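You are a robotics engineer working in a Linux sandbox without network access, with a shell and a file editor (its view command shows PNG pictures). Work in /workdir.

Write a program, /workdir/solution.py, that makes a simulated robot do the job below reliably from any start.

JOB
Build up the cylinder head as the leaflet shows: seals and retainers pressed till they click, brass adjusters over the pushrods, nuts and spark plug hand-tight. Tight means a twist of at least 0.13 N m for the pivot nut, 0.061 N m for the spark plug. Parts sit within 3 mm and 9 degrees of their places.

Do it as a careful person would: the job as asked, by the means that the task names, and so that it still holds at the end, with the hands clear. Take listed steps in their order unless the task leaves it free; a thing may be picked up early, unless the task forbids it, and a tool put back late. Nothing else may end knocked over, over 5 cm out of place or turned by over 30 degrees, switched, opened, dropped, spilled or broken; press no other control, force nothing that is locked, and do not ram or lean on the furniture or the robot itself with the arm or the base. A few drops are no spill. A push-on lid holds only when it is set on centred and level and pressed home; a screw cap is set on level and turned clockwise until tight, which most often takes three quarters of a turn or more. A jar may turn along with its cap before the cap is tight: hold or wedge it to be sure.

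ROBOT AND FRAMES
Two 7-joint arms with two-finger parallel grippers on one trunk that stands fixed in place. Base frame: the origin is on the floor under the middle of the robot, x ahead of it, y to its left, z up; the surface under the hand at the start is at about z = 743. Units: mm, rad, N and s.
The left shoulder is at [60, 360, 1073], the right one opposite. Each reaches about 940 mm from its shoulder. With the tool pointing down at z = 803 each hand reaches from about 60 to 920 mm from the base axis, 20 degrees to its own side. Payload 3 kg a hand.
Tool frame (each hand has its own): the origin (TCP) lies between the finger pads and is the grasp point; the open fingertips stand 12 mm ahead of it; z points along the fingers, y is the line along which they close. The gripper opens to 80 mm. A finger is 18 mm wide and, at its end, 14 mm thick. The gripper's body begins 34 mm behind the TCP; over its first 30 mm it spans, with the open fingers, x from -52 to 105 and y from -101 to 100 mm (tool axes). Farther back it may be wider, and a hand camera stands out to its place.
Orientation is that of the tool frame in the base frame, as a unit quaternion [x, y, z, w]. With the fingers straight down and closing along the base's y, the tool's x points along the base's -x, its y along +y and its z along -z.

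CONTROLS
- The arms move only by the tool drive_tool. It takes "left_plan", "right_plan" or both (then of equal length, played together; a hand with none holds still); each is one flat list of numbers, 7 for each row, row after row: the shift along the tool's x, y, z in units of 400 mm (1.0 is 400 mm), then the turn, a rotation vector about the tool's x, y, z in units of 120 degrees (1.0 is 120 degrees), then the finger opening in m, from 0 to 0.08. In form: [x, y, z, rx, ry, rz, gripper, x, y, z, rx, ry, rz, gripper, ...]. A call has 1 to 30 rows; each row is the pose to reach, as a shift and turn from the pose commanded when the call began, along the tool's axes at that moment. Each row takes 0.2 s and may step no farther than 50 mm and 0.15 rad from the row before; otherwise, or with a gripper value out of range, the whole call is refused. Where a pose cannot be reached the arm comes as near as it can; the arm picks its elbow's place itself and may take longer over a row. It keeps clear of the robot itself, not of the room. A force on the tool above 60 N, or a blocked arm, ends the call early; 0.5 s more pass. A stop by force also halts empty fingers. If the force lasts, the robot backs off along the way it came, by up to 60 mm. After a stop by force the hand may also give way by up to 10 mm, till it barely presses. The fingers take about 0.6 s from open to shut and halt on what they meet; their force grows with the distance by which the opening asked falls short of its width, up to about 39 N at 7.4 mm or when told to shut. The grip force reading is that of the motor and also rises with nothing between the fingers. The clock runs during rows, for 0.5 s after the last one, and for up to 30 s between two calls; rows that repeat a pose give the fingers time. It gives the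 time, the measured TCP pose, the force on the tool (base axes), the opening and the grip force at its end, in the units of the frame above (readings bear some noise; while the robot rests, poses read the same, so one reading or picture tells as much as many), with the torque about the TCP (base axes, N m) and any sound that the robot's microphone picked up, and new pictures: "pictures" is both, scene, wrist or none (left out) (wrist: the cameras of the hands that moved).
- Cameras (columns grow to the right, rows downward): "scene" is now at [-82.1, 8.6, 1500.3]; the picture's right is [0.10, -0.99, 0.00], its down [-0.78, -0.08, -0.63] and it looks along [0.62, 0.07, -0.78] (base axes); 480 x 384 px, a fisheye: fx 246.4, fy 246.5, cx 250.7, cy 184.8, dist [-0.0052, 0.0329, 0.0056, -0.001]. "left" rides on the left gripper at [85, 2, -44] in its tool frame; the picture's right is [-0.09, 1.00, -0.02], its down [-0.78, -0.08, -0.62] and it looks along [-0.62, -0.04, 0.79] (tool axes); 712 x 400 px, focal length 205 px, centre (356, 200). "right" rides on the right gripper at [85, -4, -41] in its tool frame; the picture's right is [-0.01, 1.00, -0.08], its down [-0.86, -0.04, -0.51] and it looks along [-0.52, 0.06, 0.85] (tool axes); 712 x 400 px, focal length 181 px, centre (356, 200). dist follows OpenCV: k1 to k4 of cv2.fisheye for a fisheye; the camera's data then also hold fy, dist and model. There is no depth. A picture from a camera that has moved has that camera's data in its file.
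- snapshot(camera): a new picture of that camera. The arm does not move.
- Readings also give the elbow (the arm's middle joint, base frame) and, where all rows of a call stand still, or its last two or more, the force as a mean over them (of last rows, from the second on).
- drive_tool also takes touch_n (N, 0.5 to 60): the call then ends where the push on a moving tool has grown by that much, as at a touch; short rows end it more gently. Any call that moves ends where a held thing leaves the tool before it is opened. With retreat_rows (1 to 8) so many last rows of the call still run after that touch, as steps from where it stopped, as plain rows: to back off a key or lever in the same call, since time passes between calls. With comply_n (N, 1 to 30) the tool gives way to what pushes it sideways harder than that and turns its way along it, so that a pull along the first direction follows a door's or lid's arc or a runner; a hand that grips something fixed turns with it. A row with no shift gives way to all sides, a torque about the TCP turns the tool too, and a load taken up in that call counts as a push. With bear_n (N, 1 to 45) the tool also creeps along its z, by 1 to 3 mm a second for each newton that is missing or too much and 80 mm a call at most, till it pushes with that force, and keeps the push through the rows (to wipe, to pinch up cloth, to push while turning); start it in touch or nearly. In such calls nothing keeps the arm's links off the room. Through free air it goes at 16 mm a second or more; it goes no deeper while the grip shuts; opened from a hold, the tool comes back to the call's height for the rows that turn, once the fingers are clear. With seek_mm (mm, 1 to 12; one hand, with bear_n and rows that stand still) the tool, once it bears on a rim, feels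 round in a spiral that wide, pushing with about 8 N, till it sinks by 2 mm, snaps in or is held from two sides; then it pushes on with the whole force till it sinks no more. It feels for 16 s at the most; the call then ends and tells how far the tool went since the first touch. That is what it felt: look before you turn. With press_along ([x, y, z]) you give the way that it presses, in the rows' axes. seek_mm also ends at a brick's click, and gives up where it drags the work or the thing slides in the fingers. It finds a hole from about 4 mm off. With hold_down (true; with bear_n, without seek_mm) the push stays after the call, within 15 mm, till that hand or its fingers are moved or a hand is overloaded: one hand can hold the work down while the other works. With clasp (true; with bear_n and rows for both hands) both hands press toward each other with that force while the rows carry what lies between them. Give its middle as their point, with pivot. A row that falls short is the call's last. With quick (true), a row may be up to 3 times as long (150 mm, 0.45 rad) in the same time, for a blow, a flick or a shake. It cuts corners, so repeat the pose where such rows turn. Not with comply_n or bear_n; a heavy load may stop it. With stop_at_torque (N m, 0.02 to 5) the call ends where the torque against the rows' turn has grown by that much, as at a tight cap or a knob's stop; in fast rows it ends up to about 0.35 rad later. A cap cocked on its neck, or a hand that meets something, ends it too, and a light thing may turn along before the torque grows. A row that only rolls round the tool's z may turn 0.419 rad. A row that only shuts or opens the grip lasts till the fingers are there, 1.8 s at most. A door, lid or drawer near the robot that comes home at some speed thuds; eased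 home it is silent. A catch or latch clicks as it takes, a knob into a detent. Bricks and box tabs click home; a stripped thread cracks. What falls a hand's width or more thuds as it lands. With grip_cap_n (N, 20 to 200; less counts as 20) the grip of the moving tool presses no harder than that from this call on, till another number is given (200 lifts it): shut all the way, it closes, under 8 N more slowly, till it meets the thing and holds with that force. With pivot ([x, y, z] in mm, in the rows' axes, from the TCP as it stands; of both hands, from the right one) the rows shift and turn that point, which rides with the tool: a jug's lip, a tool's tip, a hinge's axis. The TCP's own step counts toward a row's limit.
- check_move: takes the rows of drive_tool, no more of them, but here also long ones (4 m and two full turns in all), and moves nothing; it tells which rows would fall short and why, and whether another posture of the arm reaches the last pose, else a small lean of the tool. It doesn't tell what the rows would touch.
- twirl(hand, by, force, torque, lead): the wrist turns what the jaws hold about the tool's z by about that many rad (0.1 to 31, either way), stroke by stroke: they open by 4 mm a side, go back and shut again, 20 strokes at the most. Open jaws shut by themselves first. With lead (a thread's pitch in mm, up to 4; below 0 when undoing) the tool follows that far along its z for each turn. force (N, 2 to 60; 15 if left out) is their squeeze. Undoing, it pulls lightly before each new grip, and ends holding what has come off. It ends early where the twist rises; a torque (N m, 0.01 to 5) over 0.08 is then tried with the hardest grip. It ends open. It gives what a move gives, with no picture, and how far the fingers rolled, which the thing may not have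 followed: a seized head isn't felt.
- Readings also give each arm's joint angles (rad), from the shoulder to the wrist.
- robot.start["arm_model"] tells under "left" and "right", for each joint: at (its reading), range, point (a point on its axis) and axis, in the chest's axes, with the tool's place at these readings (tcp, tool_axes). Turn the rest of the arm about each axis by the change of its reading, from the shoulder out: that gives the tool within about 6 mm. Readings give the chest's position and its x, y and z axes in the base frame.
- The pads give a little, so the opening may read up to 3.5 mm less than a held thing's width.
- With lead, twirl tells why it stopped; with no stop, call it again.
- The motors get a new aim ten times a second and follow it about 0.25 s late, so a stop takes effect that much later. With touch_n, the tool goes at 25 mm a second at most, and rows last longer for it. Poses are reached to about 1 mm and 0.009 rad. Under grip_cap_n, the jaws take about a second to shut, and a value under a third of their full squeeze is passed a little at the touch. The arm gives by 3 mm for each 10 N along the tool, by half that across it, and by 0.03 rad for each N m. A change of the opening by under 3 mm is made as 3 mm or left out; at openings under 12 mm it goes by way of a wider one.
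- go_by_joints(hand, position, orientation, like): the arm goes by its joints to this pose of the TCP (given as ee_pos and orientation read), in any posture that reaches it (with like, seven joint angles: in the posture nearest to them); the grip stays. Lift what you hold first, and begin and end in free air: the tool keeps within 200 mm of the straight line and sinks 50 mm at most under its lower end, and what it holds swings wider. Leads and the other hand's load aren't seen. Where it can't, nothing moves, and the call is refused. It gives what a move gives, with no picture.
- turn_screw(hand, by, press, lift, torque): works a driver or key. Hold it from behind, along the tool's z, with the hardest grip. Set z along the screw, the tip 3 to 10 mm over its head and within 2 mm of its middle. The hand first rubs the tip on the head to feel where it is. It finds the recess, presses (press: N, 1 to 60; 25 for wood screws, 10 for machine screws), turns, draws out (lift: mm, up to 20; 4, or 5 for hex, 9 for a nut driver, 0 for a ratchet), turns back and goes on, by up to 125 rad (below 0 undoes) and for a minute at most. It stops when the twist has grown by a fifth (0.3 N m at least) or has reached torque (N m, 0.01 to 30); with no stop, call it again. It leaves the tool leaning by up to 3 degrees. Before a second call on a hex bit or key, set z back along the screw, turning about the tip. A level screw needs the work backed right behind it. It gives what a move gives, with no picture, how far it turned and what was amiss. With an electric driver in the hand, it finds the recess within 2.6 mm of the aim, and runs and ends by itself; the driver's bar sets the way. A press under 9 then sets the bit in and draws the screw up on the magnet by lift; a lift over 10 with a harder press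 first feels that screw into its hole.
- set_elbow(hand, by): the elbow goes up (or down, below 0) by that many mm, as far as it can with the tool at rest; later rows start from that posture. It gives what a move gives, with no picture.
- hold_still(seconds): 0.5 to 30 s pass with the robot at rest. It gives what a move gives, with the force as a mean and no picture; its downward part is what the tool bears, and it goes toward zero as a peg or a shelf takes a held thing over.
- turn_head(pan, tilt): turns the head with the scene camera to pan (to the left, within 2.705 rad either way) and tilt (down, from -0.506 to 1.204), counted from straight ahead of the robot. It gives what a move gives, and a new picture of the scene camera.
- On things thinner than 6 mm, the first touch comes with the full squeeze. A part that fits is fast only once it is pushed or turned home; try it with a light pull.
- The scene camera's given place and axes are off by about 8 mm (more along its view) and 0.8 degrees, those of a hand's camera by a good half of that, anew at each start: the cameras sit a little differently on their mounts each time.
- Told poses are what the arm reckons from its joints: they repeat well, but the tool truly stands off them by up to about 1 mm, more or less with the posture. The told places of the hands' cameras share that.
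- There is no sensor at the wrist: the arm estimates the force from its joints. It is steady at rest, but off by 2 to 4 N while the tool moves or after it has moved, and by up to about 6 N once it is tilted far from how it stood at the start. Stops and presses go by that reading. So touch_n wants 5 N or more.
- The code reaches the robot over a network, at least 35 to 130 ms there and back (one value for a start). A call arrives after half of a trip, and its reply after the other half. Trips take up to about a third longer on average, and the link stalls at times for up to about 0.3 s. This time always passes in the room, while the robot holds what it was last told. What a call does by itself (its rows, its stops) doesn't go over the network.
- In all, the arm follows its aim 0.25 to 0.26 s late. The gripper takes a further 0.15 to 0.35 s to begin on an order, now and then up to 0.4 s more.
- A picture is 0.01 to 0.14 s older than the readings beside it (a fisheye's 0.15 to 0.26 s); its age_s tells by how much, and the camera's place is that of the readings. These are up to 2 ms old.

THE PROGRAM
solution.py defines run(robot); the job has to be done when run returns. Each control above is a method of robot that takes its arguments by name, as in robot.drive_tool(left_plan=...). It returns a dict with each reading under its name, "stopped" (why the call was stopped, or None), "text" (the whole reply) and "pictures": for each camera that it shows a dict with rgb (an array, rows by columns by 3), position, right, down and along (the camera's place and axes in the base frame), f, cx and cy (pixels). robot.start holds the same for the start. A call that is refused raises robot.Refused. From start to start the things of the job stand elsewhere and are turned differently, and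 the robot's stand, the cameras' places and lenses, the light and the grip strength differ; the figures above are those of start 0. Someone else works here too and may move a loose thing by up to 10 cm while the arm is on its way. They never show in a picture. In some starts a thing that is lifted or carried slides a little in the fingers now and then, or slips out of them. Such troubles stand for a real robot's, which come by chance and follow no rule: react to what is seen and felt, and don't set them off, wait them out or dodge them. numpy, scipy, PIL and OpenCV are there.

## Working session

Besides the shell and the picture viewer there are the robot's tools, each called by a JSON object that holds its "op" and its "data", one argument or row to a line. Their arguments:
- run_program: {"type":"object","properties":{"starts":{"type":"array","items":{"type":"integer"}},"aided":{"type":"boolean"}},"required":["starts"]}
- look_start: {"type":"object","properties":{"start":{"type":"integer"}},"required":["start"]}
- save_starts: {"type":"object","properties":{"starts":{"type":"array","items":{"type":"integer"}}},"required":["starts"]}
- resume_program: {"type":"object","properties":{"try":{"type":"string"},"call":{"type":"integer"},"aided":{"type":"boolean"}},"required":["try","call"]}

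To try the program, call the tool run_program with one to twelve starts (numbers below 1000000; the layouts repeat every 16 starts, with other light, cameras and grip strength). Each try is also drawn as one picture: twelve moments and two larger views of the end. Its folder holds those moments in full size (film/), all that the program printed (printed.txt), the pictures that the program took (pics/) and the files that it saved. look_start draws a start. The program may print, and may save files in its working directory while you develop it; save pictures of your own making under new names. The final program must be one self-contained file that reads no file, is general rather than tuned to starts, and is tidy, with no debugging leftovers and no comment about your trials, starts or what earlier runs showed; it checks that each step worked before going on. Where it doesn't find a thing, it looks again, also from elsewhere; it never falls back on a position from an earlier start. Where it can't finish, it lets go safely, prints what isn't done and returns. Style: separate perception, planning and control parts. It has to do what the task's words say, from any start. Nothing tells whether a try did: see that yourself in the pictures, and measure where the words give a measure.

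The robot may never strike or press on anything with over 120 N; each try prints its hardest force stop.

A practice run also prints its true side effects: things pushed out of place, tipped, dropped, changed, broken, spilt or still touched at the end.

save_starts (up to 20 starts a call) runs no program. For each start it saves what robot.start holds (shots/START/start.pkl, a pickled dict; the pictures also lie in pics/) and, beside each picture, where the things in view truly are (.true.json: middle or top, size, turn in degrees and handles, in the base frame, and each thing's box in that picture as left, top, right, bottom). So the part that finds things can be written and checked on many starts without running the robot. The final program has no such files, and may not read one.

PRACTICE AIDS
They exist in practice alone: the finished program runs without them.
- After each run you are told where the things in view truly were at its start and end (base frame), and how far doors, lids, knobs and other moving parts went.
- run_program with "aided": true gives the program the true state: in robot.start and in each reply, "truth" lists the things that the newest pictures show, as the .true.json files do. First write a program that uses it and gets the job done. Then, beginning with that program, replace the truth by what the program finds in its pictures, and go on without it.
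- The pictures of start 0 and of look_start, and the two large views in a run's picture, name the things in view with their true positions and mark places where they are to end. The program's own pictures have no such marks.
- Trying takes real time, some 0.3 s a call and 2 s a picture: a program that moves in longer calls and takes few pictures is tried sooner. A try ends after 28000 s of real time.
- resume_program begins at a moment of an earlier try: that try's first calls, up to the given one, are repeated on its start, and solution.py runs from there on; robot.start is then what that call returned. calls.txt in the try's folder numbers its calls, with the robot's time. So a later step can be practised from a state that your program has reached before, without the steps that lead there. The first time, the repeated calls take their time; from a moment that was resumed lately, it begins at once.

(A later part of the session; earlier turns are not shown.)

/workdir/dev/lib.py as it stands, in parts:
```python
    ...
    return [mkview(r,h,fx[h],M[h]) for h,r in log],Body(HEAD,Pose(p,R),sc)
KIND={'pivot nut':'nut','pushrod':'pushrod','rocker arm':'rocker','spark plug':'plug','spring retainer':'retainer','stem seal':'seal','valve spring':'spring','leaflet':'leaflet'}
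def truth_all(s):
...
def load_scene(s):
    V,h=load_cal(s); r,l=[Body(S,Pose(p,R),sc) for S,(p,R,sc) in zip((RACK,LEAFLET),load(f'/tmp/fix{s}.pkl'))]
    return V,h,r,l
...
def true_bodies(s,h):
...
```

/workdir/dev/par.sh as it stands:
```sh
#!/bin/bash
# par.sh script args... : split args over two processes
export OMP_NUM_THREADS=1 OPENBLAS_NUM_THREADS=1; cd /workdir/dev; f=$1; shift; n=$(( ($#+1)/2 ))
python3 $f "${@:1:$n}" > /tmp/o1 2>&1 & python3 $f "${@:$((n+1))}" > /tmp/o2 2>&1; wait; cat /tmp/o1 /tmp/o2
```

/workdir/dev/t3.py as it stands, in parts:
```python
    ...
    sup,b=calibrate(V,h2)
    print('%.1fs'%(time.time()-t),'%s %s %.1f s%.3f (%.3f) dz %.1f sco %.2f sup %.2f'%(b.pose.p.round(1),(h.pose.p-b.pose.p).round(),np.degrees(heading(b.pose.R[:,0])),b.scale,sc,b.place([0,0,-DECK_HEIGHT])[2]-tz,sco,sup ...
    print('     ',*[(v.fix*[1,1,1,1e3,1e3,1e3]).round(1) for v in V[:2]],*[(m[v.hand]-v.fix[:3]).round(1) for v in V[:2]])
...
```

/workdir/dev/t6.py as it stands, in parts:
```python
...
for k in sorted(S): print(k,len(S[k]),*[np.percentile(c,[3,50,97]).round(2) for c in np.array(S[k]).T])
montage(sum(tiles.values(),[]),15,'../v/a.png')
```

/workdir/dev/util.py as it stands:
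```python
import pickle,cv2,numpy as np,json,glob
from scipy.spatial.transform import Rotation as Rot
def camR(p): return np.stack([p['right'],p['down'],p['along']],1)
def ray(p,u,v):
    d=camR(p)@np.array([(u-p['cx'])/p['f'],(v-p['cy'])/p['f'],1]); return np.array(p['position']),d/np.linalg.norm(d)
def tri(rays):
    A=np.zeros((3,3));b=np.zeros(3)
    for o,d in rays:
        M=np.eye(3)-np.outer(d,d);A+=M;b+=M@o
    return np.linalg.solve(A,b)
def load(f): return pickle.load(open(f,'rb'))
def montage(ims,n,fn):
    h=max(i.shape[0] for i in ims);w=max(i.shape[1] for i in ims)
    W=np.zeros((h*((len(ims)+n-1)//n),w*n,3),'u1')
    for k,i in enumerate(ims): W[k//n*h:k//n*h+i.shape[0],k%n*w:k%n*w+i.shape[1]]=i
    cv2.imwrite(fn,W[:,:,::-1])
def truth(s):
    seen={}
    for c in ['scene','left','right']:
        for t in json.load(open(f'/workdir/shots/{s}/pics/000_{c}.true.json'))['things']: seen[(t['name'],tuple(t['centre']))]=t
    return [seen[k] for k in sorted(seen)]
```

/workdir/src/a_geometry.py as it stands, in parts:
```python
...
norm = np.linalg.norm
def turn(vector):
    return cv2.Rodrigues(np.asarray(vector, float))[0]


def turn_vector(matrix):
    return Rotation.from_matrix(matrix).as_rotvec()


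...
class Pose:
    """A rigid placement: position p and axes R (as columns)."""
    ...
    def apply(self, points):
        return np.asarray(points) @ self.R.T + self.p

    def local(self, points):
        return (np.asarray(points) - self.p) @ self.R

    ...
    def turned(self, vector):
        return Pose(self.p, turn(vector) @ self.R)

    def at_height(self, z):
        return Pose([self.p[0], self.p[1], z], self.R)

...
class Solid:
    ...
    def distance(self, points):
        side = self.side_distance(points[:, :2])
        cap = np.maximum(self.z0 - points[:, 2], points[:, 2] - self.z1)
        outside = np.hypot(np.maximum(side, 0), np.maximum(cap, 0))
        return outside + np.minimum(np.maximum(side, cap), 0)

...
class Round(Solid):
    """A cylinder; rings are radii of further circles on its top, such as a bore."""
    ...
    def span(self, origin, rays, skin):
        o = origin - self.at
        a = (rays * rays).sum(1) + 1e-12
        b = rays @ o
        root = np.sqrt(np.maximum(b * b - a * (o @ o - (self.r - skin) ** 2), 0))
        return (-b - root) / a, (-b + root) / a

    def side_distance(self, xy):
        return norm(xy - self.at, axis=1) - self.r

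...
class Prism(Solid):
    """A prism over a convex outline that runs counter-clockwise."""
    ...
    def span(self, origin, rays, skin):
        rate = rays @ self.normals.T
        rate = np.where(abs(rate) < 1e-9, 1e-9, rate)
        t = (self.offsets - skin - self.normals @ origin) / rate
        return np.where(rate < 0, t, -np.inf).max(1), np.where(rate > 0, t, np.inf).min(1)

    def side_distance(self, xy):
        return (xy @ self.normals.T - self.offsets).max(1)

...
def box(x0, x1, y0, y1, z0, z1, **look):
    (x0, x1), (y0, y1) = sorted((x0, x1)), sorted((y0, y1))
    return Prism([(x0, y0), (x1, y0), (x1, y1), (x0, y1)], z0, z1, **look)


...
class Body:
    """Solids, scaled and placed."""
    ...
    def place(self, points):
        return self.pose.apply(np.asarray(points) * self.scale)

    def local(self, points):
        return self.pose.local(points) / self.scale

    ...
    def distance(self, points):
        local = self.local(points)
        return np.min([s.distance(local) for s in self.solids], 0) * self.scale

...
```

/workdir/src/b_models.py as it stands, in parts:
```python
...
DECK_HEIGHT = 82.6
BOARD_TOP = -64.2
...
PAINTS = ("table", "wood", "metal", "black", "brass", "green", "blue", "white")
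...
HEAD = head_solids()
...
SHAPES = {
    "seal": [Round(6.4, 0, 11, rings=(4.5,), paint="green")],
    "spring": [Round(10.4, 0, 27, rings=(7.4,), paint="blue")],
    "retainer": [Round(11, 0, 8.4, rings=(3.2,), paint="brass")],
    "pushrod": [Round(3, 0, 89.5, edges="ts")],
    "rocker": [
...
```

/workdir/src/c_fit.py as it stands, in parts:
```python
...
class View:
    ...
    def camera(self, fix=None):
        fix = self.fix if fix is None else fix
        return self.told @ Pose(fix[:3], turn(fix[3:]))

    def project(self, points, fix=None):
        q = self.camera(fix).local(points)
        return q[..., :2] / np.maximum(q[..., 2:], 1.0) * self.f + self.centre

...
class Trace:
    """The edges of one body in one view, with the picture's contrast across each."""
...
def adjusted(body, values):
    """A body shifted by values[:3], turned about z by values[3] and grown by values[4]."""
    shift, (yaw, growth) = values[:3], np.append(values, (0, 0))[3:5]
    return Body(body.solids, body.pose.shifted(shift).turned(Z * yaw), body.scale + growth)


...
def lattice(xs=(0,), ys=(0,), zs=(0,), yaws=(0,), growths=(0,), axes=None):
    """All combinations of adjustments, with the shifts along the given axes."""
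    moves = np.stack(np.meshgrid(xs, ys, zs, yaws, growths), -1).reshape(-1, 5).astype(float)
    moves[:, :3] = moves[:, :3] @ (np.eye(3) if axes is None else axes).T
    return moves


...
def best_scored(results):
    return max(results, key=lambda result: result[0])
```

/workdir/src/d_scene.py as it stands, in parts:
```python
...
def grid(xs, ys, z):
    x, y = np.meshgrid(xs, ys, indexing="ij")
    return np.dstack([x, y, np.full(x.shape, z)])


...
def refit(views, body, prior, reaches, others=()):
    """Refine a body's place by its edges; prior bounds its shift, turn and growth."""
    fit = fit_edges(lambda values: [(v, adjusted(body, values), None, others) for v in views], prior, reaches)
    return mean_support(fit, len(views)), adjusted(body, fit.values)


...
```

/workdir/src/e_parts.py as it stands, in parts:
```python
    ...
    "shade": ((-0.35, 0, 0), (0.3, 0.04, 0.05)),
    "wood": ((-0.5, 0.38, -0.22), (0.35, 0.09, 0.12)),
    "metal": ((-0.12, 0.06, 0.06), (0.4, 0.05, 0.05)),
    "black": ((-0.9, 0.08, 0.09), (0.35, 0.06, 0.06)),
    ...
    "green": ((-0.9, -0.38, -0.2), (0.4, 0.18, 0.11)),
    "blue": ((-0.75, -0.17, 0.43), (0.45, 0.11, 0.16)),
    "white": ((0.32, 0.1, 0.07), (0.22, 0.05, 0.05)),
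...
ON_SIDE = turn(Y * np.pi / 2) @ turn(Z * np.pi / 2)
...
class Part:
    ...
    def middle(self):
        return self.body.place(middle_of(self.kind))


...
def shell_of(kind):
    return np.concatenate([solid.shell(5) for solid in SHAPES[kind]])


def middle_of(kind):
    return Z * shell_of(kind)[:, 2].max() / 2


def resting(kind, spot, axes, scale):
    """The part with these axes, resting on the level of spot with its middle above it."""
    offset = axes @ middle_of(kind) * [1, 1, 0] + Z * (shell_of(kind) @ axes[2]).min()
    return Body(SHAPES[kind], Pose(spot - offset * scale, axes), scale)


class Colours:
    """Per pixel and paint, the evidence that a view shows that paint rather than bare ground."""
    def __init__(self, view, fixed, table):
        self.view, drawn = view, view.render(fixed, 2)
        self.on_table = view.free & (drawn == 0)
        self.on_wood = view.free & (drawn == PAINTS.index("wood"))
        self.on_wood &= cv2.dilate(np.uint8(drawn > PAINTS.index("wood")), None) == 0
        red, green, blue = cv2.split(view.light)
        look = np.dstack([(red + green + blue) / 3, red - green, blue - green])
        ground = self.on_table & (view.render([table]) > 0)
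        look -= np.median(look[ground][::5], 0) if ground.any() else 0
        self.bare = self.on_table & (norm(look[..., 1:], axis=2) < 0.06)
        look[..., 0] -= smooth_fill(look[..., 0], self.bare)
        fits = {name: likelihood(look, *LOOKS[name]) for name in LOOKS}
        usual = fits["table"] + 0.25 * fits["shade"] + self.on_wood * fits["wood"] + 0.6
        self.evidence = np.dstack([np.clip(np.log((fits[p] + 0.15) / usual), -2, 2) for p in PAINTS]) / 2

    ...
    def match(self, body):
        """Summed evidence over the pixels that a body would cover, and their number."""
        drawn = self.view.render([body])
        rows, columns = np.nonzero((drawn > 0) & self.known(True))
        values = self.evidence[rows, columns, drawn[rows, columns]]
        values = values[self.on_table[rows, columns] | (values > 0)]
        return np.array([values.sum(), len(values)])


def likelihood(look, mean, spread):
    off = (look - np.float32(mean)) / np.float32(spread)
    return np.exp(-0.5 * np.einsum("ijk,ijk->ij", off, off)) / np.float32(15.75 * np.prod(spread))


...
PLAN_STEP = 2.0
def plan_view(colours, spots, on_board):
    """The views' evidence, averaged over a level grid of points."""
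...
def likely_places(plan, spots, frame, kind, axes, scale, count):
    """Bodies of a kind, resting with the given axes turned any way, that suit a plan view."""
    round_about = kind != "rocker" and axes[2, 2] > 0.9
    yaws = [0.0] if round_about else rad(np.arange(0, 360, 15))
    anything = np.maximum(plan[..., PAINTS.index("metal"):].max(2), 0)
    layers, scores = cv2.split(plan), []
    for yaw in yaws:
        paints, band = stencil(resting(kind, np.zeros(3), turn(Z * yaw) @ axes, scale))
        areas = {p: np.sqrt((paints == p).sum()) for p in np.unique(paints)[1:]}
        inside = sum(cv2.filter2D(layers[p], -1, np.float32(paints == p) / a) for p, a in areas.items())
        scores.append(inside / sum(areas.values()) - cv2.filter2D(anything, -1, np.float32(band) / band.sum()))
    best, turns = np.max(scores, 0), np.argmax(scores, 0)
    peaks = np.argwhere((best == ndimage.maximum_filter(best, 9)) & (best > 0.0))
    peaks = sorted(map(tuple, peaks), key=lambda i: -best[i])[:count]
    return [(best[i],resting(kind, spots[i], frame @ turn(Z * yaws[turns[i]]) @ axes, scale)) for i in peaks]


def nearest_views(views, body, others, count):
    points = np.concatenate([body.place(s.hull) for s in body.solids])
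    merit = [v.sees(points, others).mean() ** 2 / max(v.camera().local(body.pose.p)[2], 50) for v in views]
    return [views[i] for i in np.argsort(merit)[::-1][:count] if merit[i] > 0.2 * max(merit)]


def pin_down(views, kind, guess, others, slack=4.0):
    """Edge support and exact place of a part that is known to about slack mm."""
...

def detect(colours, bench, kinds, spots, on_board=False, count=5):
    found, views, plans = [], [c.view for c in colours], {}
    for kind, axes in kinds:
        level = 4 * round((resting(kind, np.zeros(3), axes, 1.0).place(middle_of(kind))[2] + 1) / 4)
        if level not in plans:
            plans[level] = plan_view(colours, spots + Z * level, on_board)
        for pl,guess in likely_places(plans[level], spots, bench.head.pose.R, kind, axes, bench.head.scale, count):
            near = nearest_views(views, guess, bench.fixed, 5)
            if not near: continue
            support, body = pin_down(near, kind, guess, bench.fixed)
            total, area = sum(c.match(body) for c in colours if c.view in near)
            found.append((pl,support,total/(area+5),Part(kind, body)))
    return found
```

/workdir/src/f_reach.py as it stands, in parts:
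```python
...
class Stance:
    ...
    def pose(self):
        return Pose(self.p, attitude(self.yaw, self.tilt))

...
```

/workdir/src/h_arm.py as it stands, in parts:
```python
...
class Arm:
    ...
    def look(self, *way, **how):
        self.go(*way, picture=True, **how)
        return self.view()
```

```bash
cd /workdir && python3 - <<'E'
p='src/e_parts.py'; s=open(p).read()
s=s.replace('''        fits = {name''','''        look[..., 1:] /= np.maximum(norm(look[..., 1:], axis=2, keepdims=True) / 0.52, 1)
        fits = {name''')
s=s.replace('''    return [(best[i],resting(kind, spots[i], frame @ turn(Z * yaws[turns[i]]) @ axes, scale)) for i in peaks]''','''    return [resting(kind, spots[i], frame @ turn(Z * yaws[turns[i]]) @ axes, scale) for i in peaks]''')
s=s.replace("(best > 0.0))","(best > 0.05))")
a=s.index('def detect(')
s=s[:a]+'''def overlaps(kind, body, others):
    points = body.place(shell_of(kind))
    return any(other.distance(points).min() < -2.5 for other in others)


def rated(colours, kind, guess, others):
    """How convincing a guess is after its edges have been fitted, and the fitted part."""
    near = nearest_views([c.view for c in colours], guess, others, 5)
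    if not near or overlaps(kind, replace(guess, scale=0.6 * guess.scale), others):
        return 0.0, None
    results = []
    for flip in (0, np.pi) if kind == "rocker" and guess.pose.R[2, 2] > 0.9 else (0,):
        support, body = pin_down(near, kind, replace(guess, pose=guess.pose.turned(Z * flip)), others)
        total, area = sum(c.match(body) for c in colours if c.view in near)
        likeness = np.average(total / (area + 3), weights=np.sqrt(area) + 1e-9)
        merit = min(support - 0.2, 0.35) * min(likeness, 0.6) * (support > 0.3)
        results.append((merit * (not overlaps(kind, body, others)), Part(kind, body)))
    return best_scored(results)


def find_table(colours, head):
    """The table top round the head, as far as the views show it."""
    frame = Pose(head.place([0, 0, -DECK_HEIGHT]), head.pose.R)
    ground = grid(span(420, 6), span(660, 6), 0)
    bare = plan_view(colours, frame.apply(ground), False)[..., 0] > -0.45
    labels, _ = ndimage.label(ndimage.binary_opening(bare, iterations=3))
    main = labels == np.argmax(np.append(np.bincount(labels.ravel())[1:], 0)) + 1
    if main.sum() < 500:
        return None
    rim = cv2.approxPolyDP(cv2.convexHull(np.float32(ground[main][:, :2])), 5, True)
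    return Body([Prism(rim[:, 0], -1, 0)], frame)


class Finder:
    """Finds parts that rest on the table or on the head's board, in a set of views."""

    CONVINCING = 0.025

    def __init__(self, colours, bench, middle, reach):
        self.colours, self.bench, self.plans = colours, bench, {}
        head = bench.head
        ground = grid(span(reach[0], PLAN_STEP), span(reach[1], PLAN_STEP), 0) @ head.pose.R.T
        self.surfaces = {False: ground + [*middle[:2], bench.level]}
        if (abs(head.local(middle)[:2]) < np.add(reach, (75, 130))).all():
            board = grid(span(86, PLAN_STEP), span(128, PLAN_STEP), 0) @ head.pose.R.T
            self.surfaces[True] = board + head.place([0, -16, BOARD_TOP])

    def guesses(self, kind, axes):
        head = self.bench.head
        rise = 4 * round((resting(kind, np.zeros(3), axes, 1.0).place(middle_of(kind))[2] + 1) / 4)
        for on_board, spots in self.surfaces.items():
            if (on_board, rise) not in self.plans:
                self.plans[on_board, rise] = plan_view(self.colours, spots + Z * rise, on_board)
            plan = self.plans[on_board, rise]
            for guess in likely_places(plan, spots, head.pose.R, kind, axes, head.scale, 3 if on_board else 12):
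                if self.bench.floor_under(guess.place(middle_of(kind))) == spots[0, 0, 2]:
                    yield guess

    def find(self, kind, count, taken, rests):
        """Up to count parts of a kind that are not among those already taken."""
        others = self.bench.fixed + [part.body for part in taken]
        results = [rated(self.colours, kind, g, others) for axes in rests for g in self.guesses(kind, axes)]
        found = []
        self.log=[(round(m,3),p.middle.round()) for m,p in sorted(results, key=lambda result: -result[0])[:count+1] if m>0]
        for merit, part in sorted(results, key=lambda result: -result[0]):
            if merit > self.CONVINCING and all(norm(part.middle - p.middle) > 12 for p in found):
                found.append(part)
        return found[:count]


def find_standing_rods(views, bench, middle, reach):
    """Pushrods that stand upright near middle, the clearest first."""
    scale, axes = bench.head.scale, bench.rack.pose.R
    stem = Body([Round(3, 36, 86, edges="s")], Pose([*middle[:2], bench.level + 4]), scale)
    moves = lattice(span(reach[0], 0.8), span(reach[1], 0.8), axes=axes)
    traces = [Trace(view, stem, 8, [bench.head]) for view in views]
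    scores = sum(t.scores(stem, moves) for t in traces) / (sum(len(t.points) for t in traces) + 10)
    rods = []
    for _ in range(4):
        move = moves[scores.argmax()]
        guess = replace(adjusted(stem, move), solids=SHAPES["pushrod"])
        support, body = refit(nearest_views(views, guess, bench.fixed, 6), guess, (1, 1, 2), (2, 1.5), bench.fixed)
        rods.append((round(float(scores.max()),2),round(support,2),Part("pushrod", body).middle.round(1)))
        scores[norm(moves - move, axis=1) < 12] = -1
    return rods


@dataclass
class Bench:
    """What is known of the work place."""

    head: Body
    rack: Body
    leaflet: Body
    table: Body = None
    loose: list = field(default_factory=list)
    fitted: list = field(default_factory=list)

    @property
    def fixed(self):
        return [self.head, self.rack, self.leaflet]

    @property
    def level(self):
        return self.head.place([0, 0, -DECK_HEIGHT])[2]

    def floor_under(self, point):
        """Height of the board or the table under a point; None beyond the table."""
        if HEAD[0].side_distance(self.head.local(point)[None, :2]) < 0:
            return self.head.place([0, 0, BOARD_TOP])[2]
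        if self.table.solids[0].side_distance(self.table.local(point)[None, :2]) < 8:
            return self.level
        return None

    def colours(self, views):
        near = Body([box(-200, 260, -400, 400, -1, 0)], self.head.pose.at_height(self.level))
        known = self.fixed + [part.body for part in self.fitted]
        return [Colours(view, known, self.table or near) for view in views]


'''
open(p,'w').write(s)
E
cat > dev/t7.py <<'E'
from lib import *
for s in map(int,sys.argv[1:]):
    V,h,r,l=load_scene(s); B=true_bodies(s,h); t=time.time()
    b=Bench(h,r,l); C=b.colours(V); b.table=find_table(C,h)
    F=Finder(C,b,h.pose.p,(300,520)); L=[]
    for k in ('plug','rocker','spring','retainer','seal','nut'):
        n=1 if k=='plug' else 2
        b.loose+=F.find(k,n,b.loose,[ON_SIDE if k=='plug' else np.eye(3)]); L.append(k[:3]+' '+' '.join('%.3f'%m for m,_ in F.log)+(str(F.log[n][1]) if len(F.log)>n else ''))
    R=find_standing_rods(V,b,r.pose.p,(45,120))
    ok=lambda p,k,q: p.kind==k and norm(Part(k,q).middle-p.middle)<3 and (k not in('rocker','plug') or norm(turn_vector(q.pose.R@p.body.pose.R.T))<.1)
    c=b.table.solids[0].corners
    print(s,'%.1f'%(time.time()-t),c.min(0),c.max(0),len(c),len(b.loose),'missed',[(k,q.pose.p.round()) for k,q in B if k!='pushrod' and not any(ok(p,k,q) for p in b.loose)],'extra',[(p.kind,h.local(p.middle).round()) for p in b.loose if not any(ok(p,k,q) for k,q in B)]);print('   ',*L)
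    print('   ',*[(a,float(c),float(min(norm(Part(k,q).middle-m) for k,q in B if k=='pushrod').round(1))) for a,c,m in R])
E
dev/par.sh t7.py 0 33 18 3 4 5 38 7 8 9 10 11 12 13 14
```

```text
0 5.5 [-252. -516.] [420. 480.] 13 11 missed [] extra []
    plu 0.127 roc 0.187 0.129 spr 0.210 0.210 ret 0.210 0.210 sea 0.189 0.168 nut 0.053 0.049
    (0.14, 0.46, 0.8) (0.13, 0.52, 0.7) (0.07, 0.11, 24.1) (0.06, 0.16, 11.5)
33 5.9 [-246. -516.] [420. 480.] 11 11 missed [] extra []
    plu 0.117 roc 0.188 0.184 spr 0.210 0.210 ret 0.210 0.210 sea 0.210 0.161 nut 0.101 0.041
    (0.13, 0.54, 0.9) (0.12, 0.56, 1.5) (0.05, 0.21, 14.9) (0.04, 0.1, 20.3)
18 5.4 [-246. -516.] [420. 480.] 12 11 missed [] extra []
    plu 0.134 roc 0.180 0.173 spr 0.210 0.210 ret 0.210 0.185 sea 0.186 0.129 nut 0.093 0.068
    (0.13, 0.52, 0.6) (0.1, 0.52, 1.0) (0.08, 0.31, 10.3) (0.06, 0.19, 11.6)
3 5.0 [-246. -510.] [420. 480.] 10 10 missed [('nut', array([650., 146., 740.]))] extra []
    plu 0.095 roc 0.157 0.091 spr 0.210 0.206 ret 0.210 0.135 sea 0.139 0.115 nut 0.061
    (0.19, 0.62, 1.1) (0.16, 0.58, 0.3) (0.08, 0.21, 10.8) (0.06, 0.29, 6.7)
4 5.4 [-252. -516.] [420. 480.] 12 11 missed [] extra []
    plu 0.157 roc 0.210 0.162 spr 0.210 0.210 ret 0.210 0.177 sea 0.190 0.080 nut 0.150 0.143 0.066[751. -79. 766.]
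    (0.32, 0.69, 1.4) (0.25, 0.59, 0.3) (0.12, 0.37, 9.0) (0.11, 0.36, 8.0)
5 5.5 [-246. -510.] [420. 480.] 10 10 missed [('retainer', array([ 606., -284.,  737.]))] extra [('retainer', array([ 90., -19., -79.]))]
    plu 0.178 roc 0.201 0.167 spr 0.210 0.210 ret 0.210 sea 0.148 0.126 nut 0.103 0.082
    (0.28, 0.6, 2.1) (0.25, 0.57, 1.8) (0.14, 0.27, 13.8) (0.13, 0.3, 12.3)
38 5.4 [-252. -516.] [420. 480.] 11 11 missed [] extra []
    plu 0.172 roc 0.168 0.094 spr 0.183 0.132 ret 0.210 0.183 sea 0.172 0.040 nut 0.096 0.036
    (0.12, 0.48, 1.1) (0.1, 0.45, 1.1) (0.05, 0.07, 94.1) (0.04, 0.14, 79.1)
7 5.4 [-246. -516.] [420. 480.] 11 11 missed [] extra []
    plu 0.198 roc 0.135 0.119 spr 0.210 0.210 ret 0.210 0.099 sea 0.135 0.100 nut 0.210 0.112
    (0.18, 0.59, 0.9) (0.14, 0.54, 0.4) (0.09, 0.27, 10.2) (0.07, 0.2, 10.5)
8 5.5 [-252. -510.] [420. 480.] 10 10 missed [('seal', array([ 807., -316.,  738.]))] extra []
    plu 0.146 roc 0.209 0.168 spr 0.199 0.178 ret 0.210 0.169 sea 0.084 nut 0.181 0.166 0.061[777.  88. 762.]
    (0.28, 0.63, 1.4) (0.27, 0.63, 1.0) (0.11, 0.27, 8.6) (0.1, 0.31, 7.7)
9 5.5 [-246. -510.] [420. 480.] 10 11 missed [] extra [('nut', array([ 83.,  -1., -76.]))]
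    plu 0.193 roc 0.208 0.137 spr 0.210 0.210 ret 0.210 0.180 sea 0.193 0.115 nut 0.124 0.110
    (0.25, 0.67, 0.7) (0.16, 0.67, 1.6) (0.11, 0.27, 10.6) (0.1, 0.33, 9.9)
10 5.1 [-246. -510.] [420. 480.] 11 11 missed [('nut', array([ 556., -482.,  742.]))] extra [('nut', array([   5., -377.,  -76.]))]
    plu 0.140 roc 0.206 0.200 spr 0.210 0.196 ret 0.167 0.122 sea 0.128 0.098 nut 0.041 0.031
    (0.27, 0.61, 0.7) (0.17, 0.59, 0.9) (0.09, 0.31, 9.6) (0.08, 0.22, 23.9)
11 6.3 [-252. -516.] [420. 498.] 12 11 missed [] extra []
    plu 0.163 roc 0.198 0.138 spr 0.210 0.210 ret 0.210 0.180 sea 0.178 0.175 nut 0.097 0.095
    (0.26, 0.66, 1.2) (0.22, 0.63, 1.6) (0.1, 0.29, 10.8) (0.09, 0.33, 10.6)
12 6.3 [-246. -516.] [420. 480.] 11 11 missed [] extra []
    plu 0.132 roc 0.168 0.164 spr 0.210 0.210 ret 0.172 0.165 sea 0.107 0.096 nut 0.127 0.094
    (0.18, 0.49, 2.4) (0.17, 0.53, 1.3) (0.09, 0.26, 11.5) (0.09, 0.28, 10.4)
13 5.7 [-246. -516.] [420. 492.] 12 10 missed [('rocker', array([684.,  42., 758.]))] extra [('seal', array([ 82.,  25., -77.]))]
    plu 0.108 roc 0.174 spr 0.210 0.210 ret 0.185 0.125 sea 0.079 0.053 nut 0.109 0.096 0.095[684.  41. 765.]
    (0.19, 0.52, 0.6) (0.15, 0.5, 0.5) (0.11, 0.28, 12.8) (0.07, 0.28, 12.6)
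14 5.0 [-246. -510.] [420. 480.] 10 9 missed [('nut', array([ 450., -459.,  748.])), ('nut', array([459., 209., 748.]))] extra []
    plu 0.116 roc 0.196 0.138 spr 0.210 0.210 ret 0.205 0.103 sea 0.188 0.135 nut 0.004 0.001
    (0.21, 0.57, 0.2) (0.12, 0.54, 1.2) (0.08, 0.23, 10.7) (0.06, 0.17, 34.7)
```

```bash
cd /workdir && cat > dev/t8.py <<'E'
from lib import *
ims=[]
for s,xy in ((3,(650,146)),(14,(450,-459)),(14,(459,209)),(10,(556,-482)),(5,(606,-284)),(8,(807,-316)),(13,(684,42))):
    V,h,r,l=load_scene(s); k,q=min(true_bodies(s,h),key=lambda x:norm(x[1].pose.p[:2]-xy))
    b=Bench(h,r,l); C=b.colours(V)
    near=nearest_views(V,q,b.fixed,5); su,q=pin_down(near,k,q,b.fixed)
    m=Part(k,q).middle; pl=plan_view(C,grid(span(4,2),span(4,2),0)+m,s==13).mean((0,1))
    print(s,k,len(near),'sup %.2f'%su,[c.match(q).round() for c in C if c.view in near],pl.round(2),[o.distance(q.place(shell_of(k))).min().round(1) for o in b.fixed])
    row=[]
    for v in near:
        c=[c for c in C if c.view is v][0]; u=v.project(m); n=int(50*v.f/v.camera().local(m)[2])*(2 if k=='rocker' else 1)
        e=c.evidence[...,PAINTS.index(SHAPES[k][0].paint)]; e=np.dstack([e*127+128]*2+[np.where(c.on_table,e*127+128,255)]).astype('u1')
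        row+=[cv2.resize(cv2.getRectSubPix(im,(n,n),tuple(u)),(140,140),interpolation=cv2.INTER_NEAREST)[::-1,::-1] for im in (v.rgb,e)]
    ims+=row+[np.zeros((1,1,3),'u1')]*(10-len(row))
montage(ims,10,'../v/a.png')
E
cd dev; python3 t8.py
```

```text
3 nut 5 sup 0.57 [array([ 43., 145.]), array([ 33., 227.]), array([-65., 158.]), array([-32., 106.]), array([  8., 232.])] [-0.69 -0.96  0.51 -0.31 -0.94 -0.96 -0.94 -0.05] [np.float64(138.7), np.float64(423.5), np.float64(141.4)]
14 nut 5 sup 0.65 [array([-50., 289.]), array([-55., 242.]), array([ 30., 117.]), array([114., 208.]), array([-36., 175.])] [-0.65 -0.93  0.36 -0.19 -0.9  -0.93 -0.91 -0.14] [np.float64(194.2), np.float64(88.9), np.float64(287.0)]
14 nut 5 sup 0.55 [array([ 34., 151.]), array([ 71., 183.]), array([-36., 261.]), array([-52., 160.]), array([-33., 243.])] [-0.55 -0.96  0.31 -0.48 -0.95 -0.96 -0.95 -0.22] [np.float64(206.4), np.float64(493.8), np.float64(278.9)]
10 nut 5 sup 0.56 [array([-20., 172.]), array([27., 95.]), array([ 24., 110.]), array([ 73., 400.]), array([-19., 115.])] [-0.64 -0.91  0.41 -0.24 -0.89 -0.91 -0.9  -0.14] [np.float64(238.2), np.float64(11.1), np.float64(179.6)]
5 retainer 5 sup 0.57 [array([130., 240.]), array([-153.,  252.]), array([150., 246.]), array([104., 166.]), array([-194.,  215.])] [-0.65 -0.05 -0.15 -0.64  0.24 -0.76 -0.76 -0.18] [np.float64(26.0), np.float64(79.7), np.float64(173.1)]
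8 seal 5 sup 0.48 [array([-30.,  30.]), array([  9., 109.]), array([-14.,  31.]), array([-29.,  57.]), array([ 5., 40.])] [-0.77 -0.79 -0.63 -0.69 -0.79  0.14 -0.69 -0.75] [np.float64(183.2), np.float64(14.4), np.float64(79.7)]
13 rocker 4 sup 0.54 [array([ 44., 209.]), array([413., 669.]), array([376., 504.]), array([ 44., 289.])] [-0.76 -0.77  0.77  0.59 -0.73 -0.76 -0.66  0.14] [np.float64(-0.7), np.float64(75.3), np.float64(49.9)]
```

View /workdir/v/a.png

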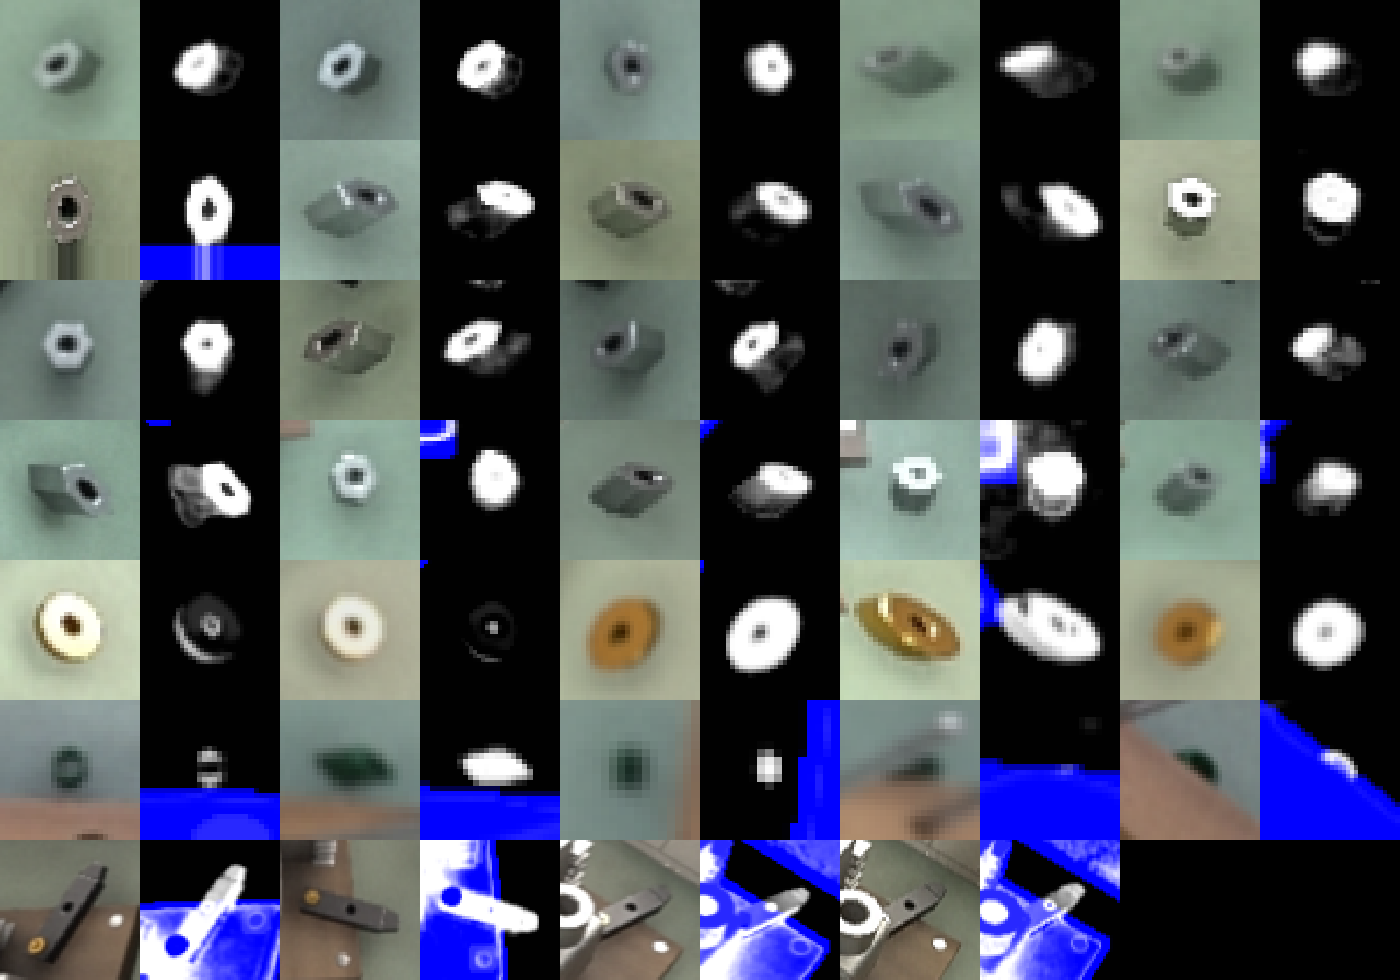

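```bash
cd /workdir && python3 - <<'E'
p='src/e_parts.py'; s=open(p).read()
s=s.replace('''    "wood": ((-0.5, 0.38, -0.22), (0.35, 0.09, 0.12)),
''','''    "wood": ((-0.5, 0.32, -0.15), (0.35, 0.09, 0.1)),
''')
s=s.replace('''    "blue": (''','''    "dull green": ((-0.7, -0.16, -0.08), (0.35, 0.07, 0.06)),
    "blue": (''')
s=s.replace('''        usual = fits["table"]''','''        if self.on_wood.any():
            fits["wood"] += likelihood(look, np.median(look[self.on_wood], 0), (0.35, 0.06, 0.05))
        fits["metal"] += 0.25 * fits["shade"]  # it mirrors the table
        fits["brass"] += 0.6 * (look[..., 0] > 0.1)  # glare
        fits["green"] += 0.5 * fits["dull green"]
        usual = fits["table"]''')
s=s.replace("values = self.evidence[rows, columns, drawn[rows, columns]]","values = np.maximum(self.evidence[rows, columns, drawn[rows, columns]], -0.5)")
s=s.replace("likeness = np.average(total / (area + 3), weights=np.sqrt(area) + 1e-9)\n        merit = min(support - 0.2, 0.35) * min(likeness, 0.6)","merit = min(support - 0.2, 0.35) * min(total / (area + 5), 0.8)")
open(p,'w').write(s)
E
sed -i '$d' dev/t7.py; sed -i "s/c.min(0),c.max(0),len(c),//" dev/t7.py; dev/par.sh t7.py 0 33 18 3 4 5 38 7 8 9 10 11 12 13 14
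```

```text
0 5.4 11 missed [] extra []
    plu 0.143 roc 0.207 0.153 spr 0.267 0.250 ret 0.257 0.250 sea 0.280 0.280 nut 0.137 0.107
33 6.1 11 missed [] extra []
    plu 0.147 roc 0.212 0.205 spr 0.248 0.225 ret 0.258 0.240 sea 0.280 0.273 nut 0.156 0.105
18 5.4 11 missed [] extra []
    plu 0.147 roc 0.202 0.199 spr 0.272 0.255 ret 0.247 0.222 sea 0.257 0.249 nut 0.130 0.122
3 5.3 11 missed [] extra []
    plu 0.131 roc 0.185 0.121 spr 0.273 0.263 ret 0.252 0.169 sea 0.229 0.206 nut 0.129 0.101
4 5.6 11 missed [] extra []
    plu 0.188 roc 0.229 0.189 spr 0.255 0.240 ret 0.241 0.189 sea 0.267 0.208 nut 0.205 0.201
5 5.8 11 missed [] extra [('retainer', array([ 90., -19., -79.]))]
    plu 0.238 roc 0.219 0.183 spr 0.254 0.248 ret 0.256 0.090 sea 0.246 0.241 nut 0.168 0.148
38 5.7 11 missed [] extra []
    plu 0.195 roc 0.191 0.130 spr 0.227 0.164 ret 0.273 0.206 sea 0.260 0.175 nut 0.133 0.110
7 5.6 11 missed [] extra []
    plu 0.261 roc 0.156 0.153 spr 0.274 0.265 ret 0.230 0.182 sea 0.230 0.215 nut 0.249 0.154
8 5.4 11 missed [] extra []
    plu 0.181 roc 0.226 0.192 spr 0.240 0.215 ret 0.227 0.202 sea 0.178 0.093 nut 0.209 0.206
9 5.8 11 missed [] extra [('nut', array([ 83.,  -1., -76.]))]
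    plu 0.222 0.024[423. 349. 744.] roc 0.225 0.165 spr 0.236 0.232 ret 0.250 0.220 sea 0.271 0.232 nut 0.169 0.166
10 4.9 11 missed [('nut', array([ 556., -482.,  742.]))] extra [('nut', array([   5., -377.,  -76.]))]
    plu 0.159 roc 0.224 0.219 spr 0.232 0.210 ret 0.197 0.156 sea 0.230 0.183 nut 0.138 0.116
11 6.3 11 missed [] extra []
    plu 0.187 roc 0.218 0.162 spr 0.252 0.243 ret 0.264 0.213 sea 0.277 0.269 nut 0.166 0.156
12 6.7 11 missed [] extra []
    plu 0.155 roc 0.193 0.183 spr 0.244 0.227 ret 0.196 0.186 sea 0.189 0.169 nut 0.156 0.114
13 6.0 10 missed [('rocker', array([684.,  42., 758.]))] extra [('seal', array([ 82.,  25., -77.]))]
    plu 0.148 roc 0.199 spr 0.228 0.224 ret 0.213 0.152 sea 0.208 0.186 nut 0.161 0.143 0.127[684.  41. 765.]
14 5.2 11 missed [] extra []
    plu 0.144 roc 0.218 0.171 spr 0.249 0.246 ret 0.236 0.162 sea 0.280 0.257 nut 0.114 0.096
```

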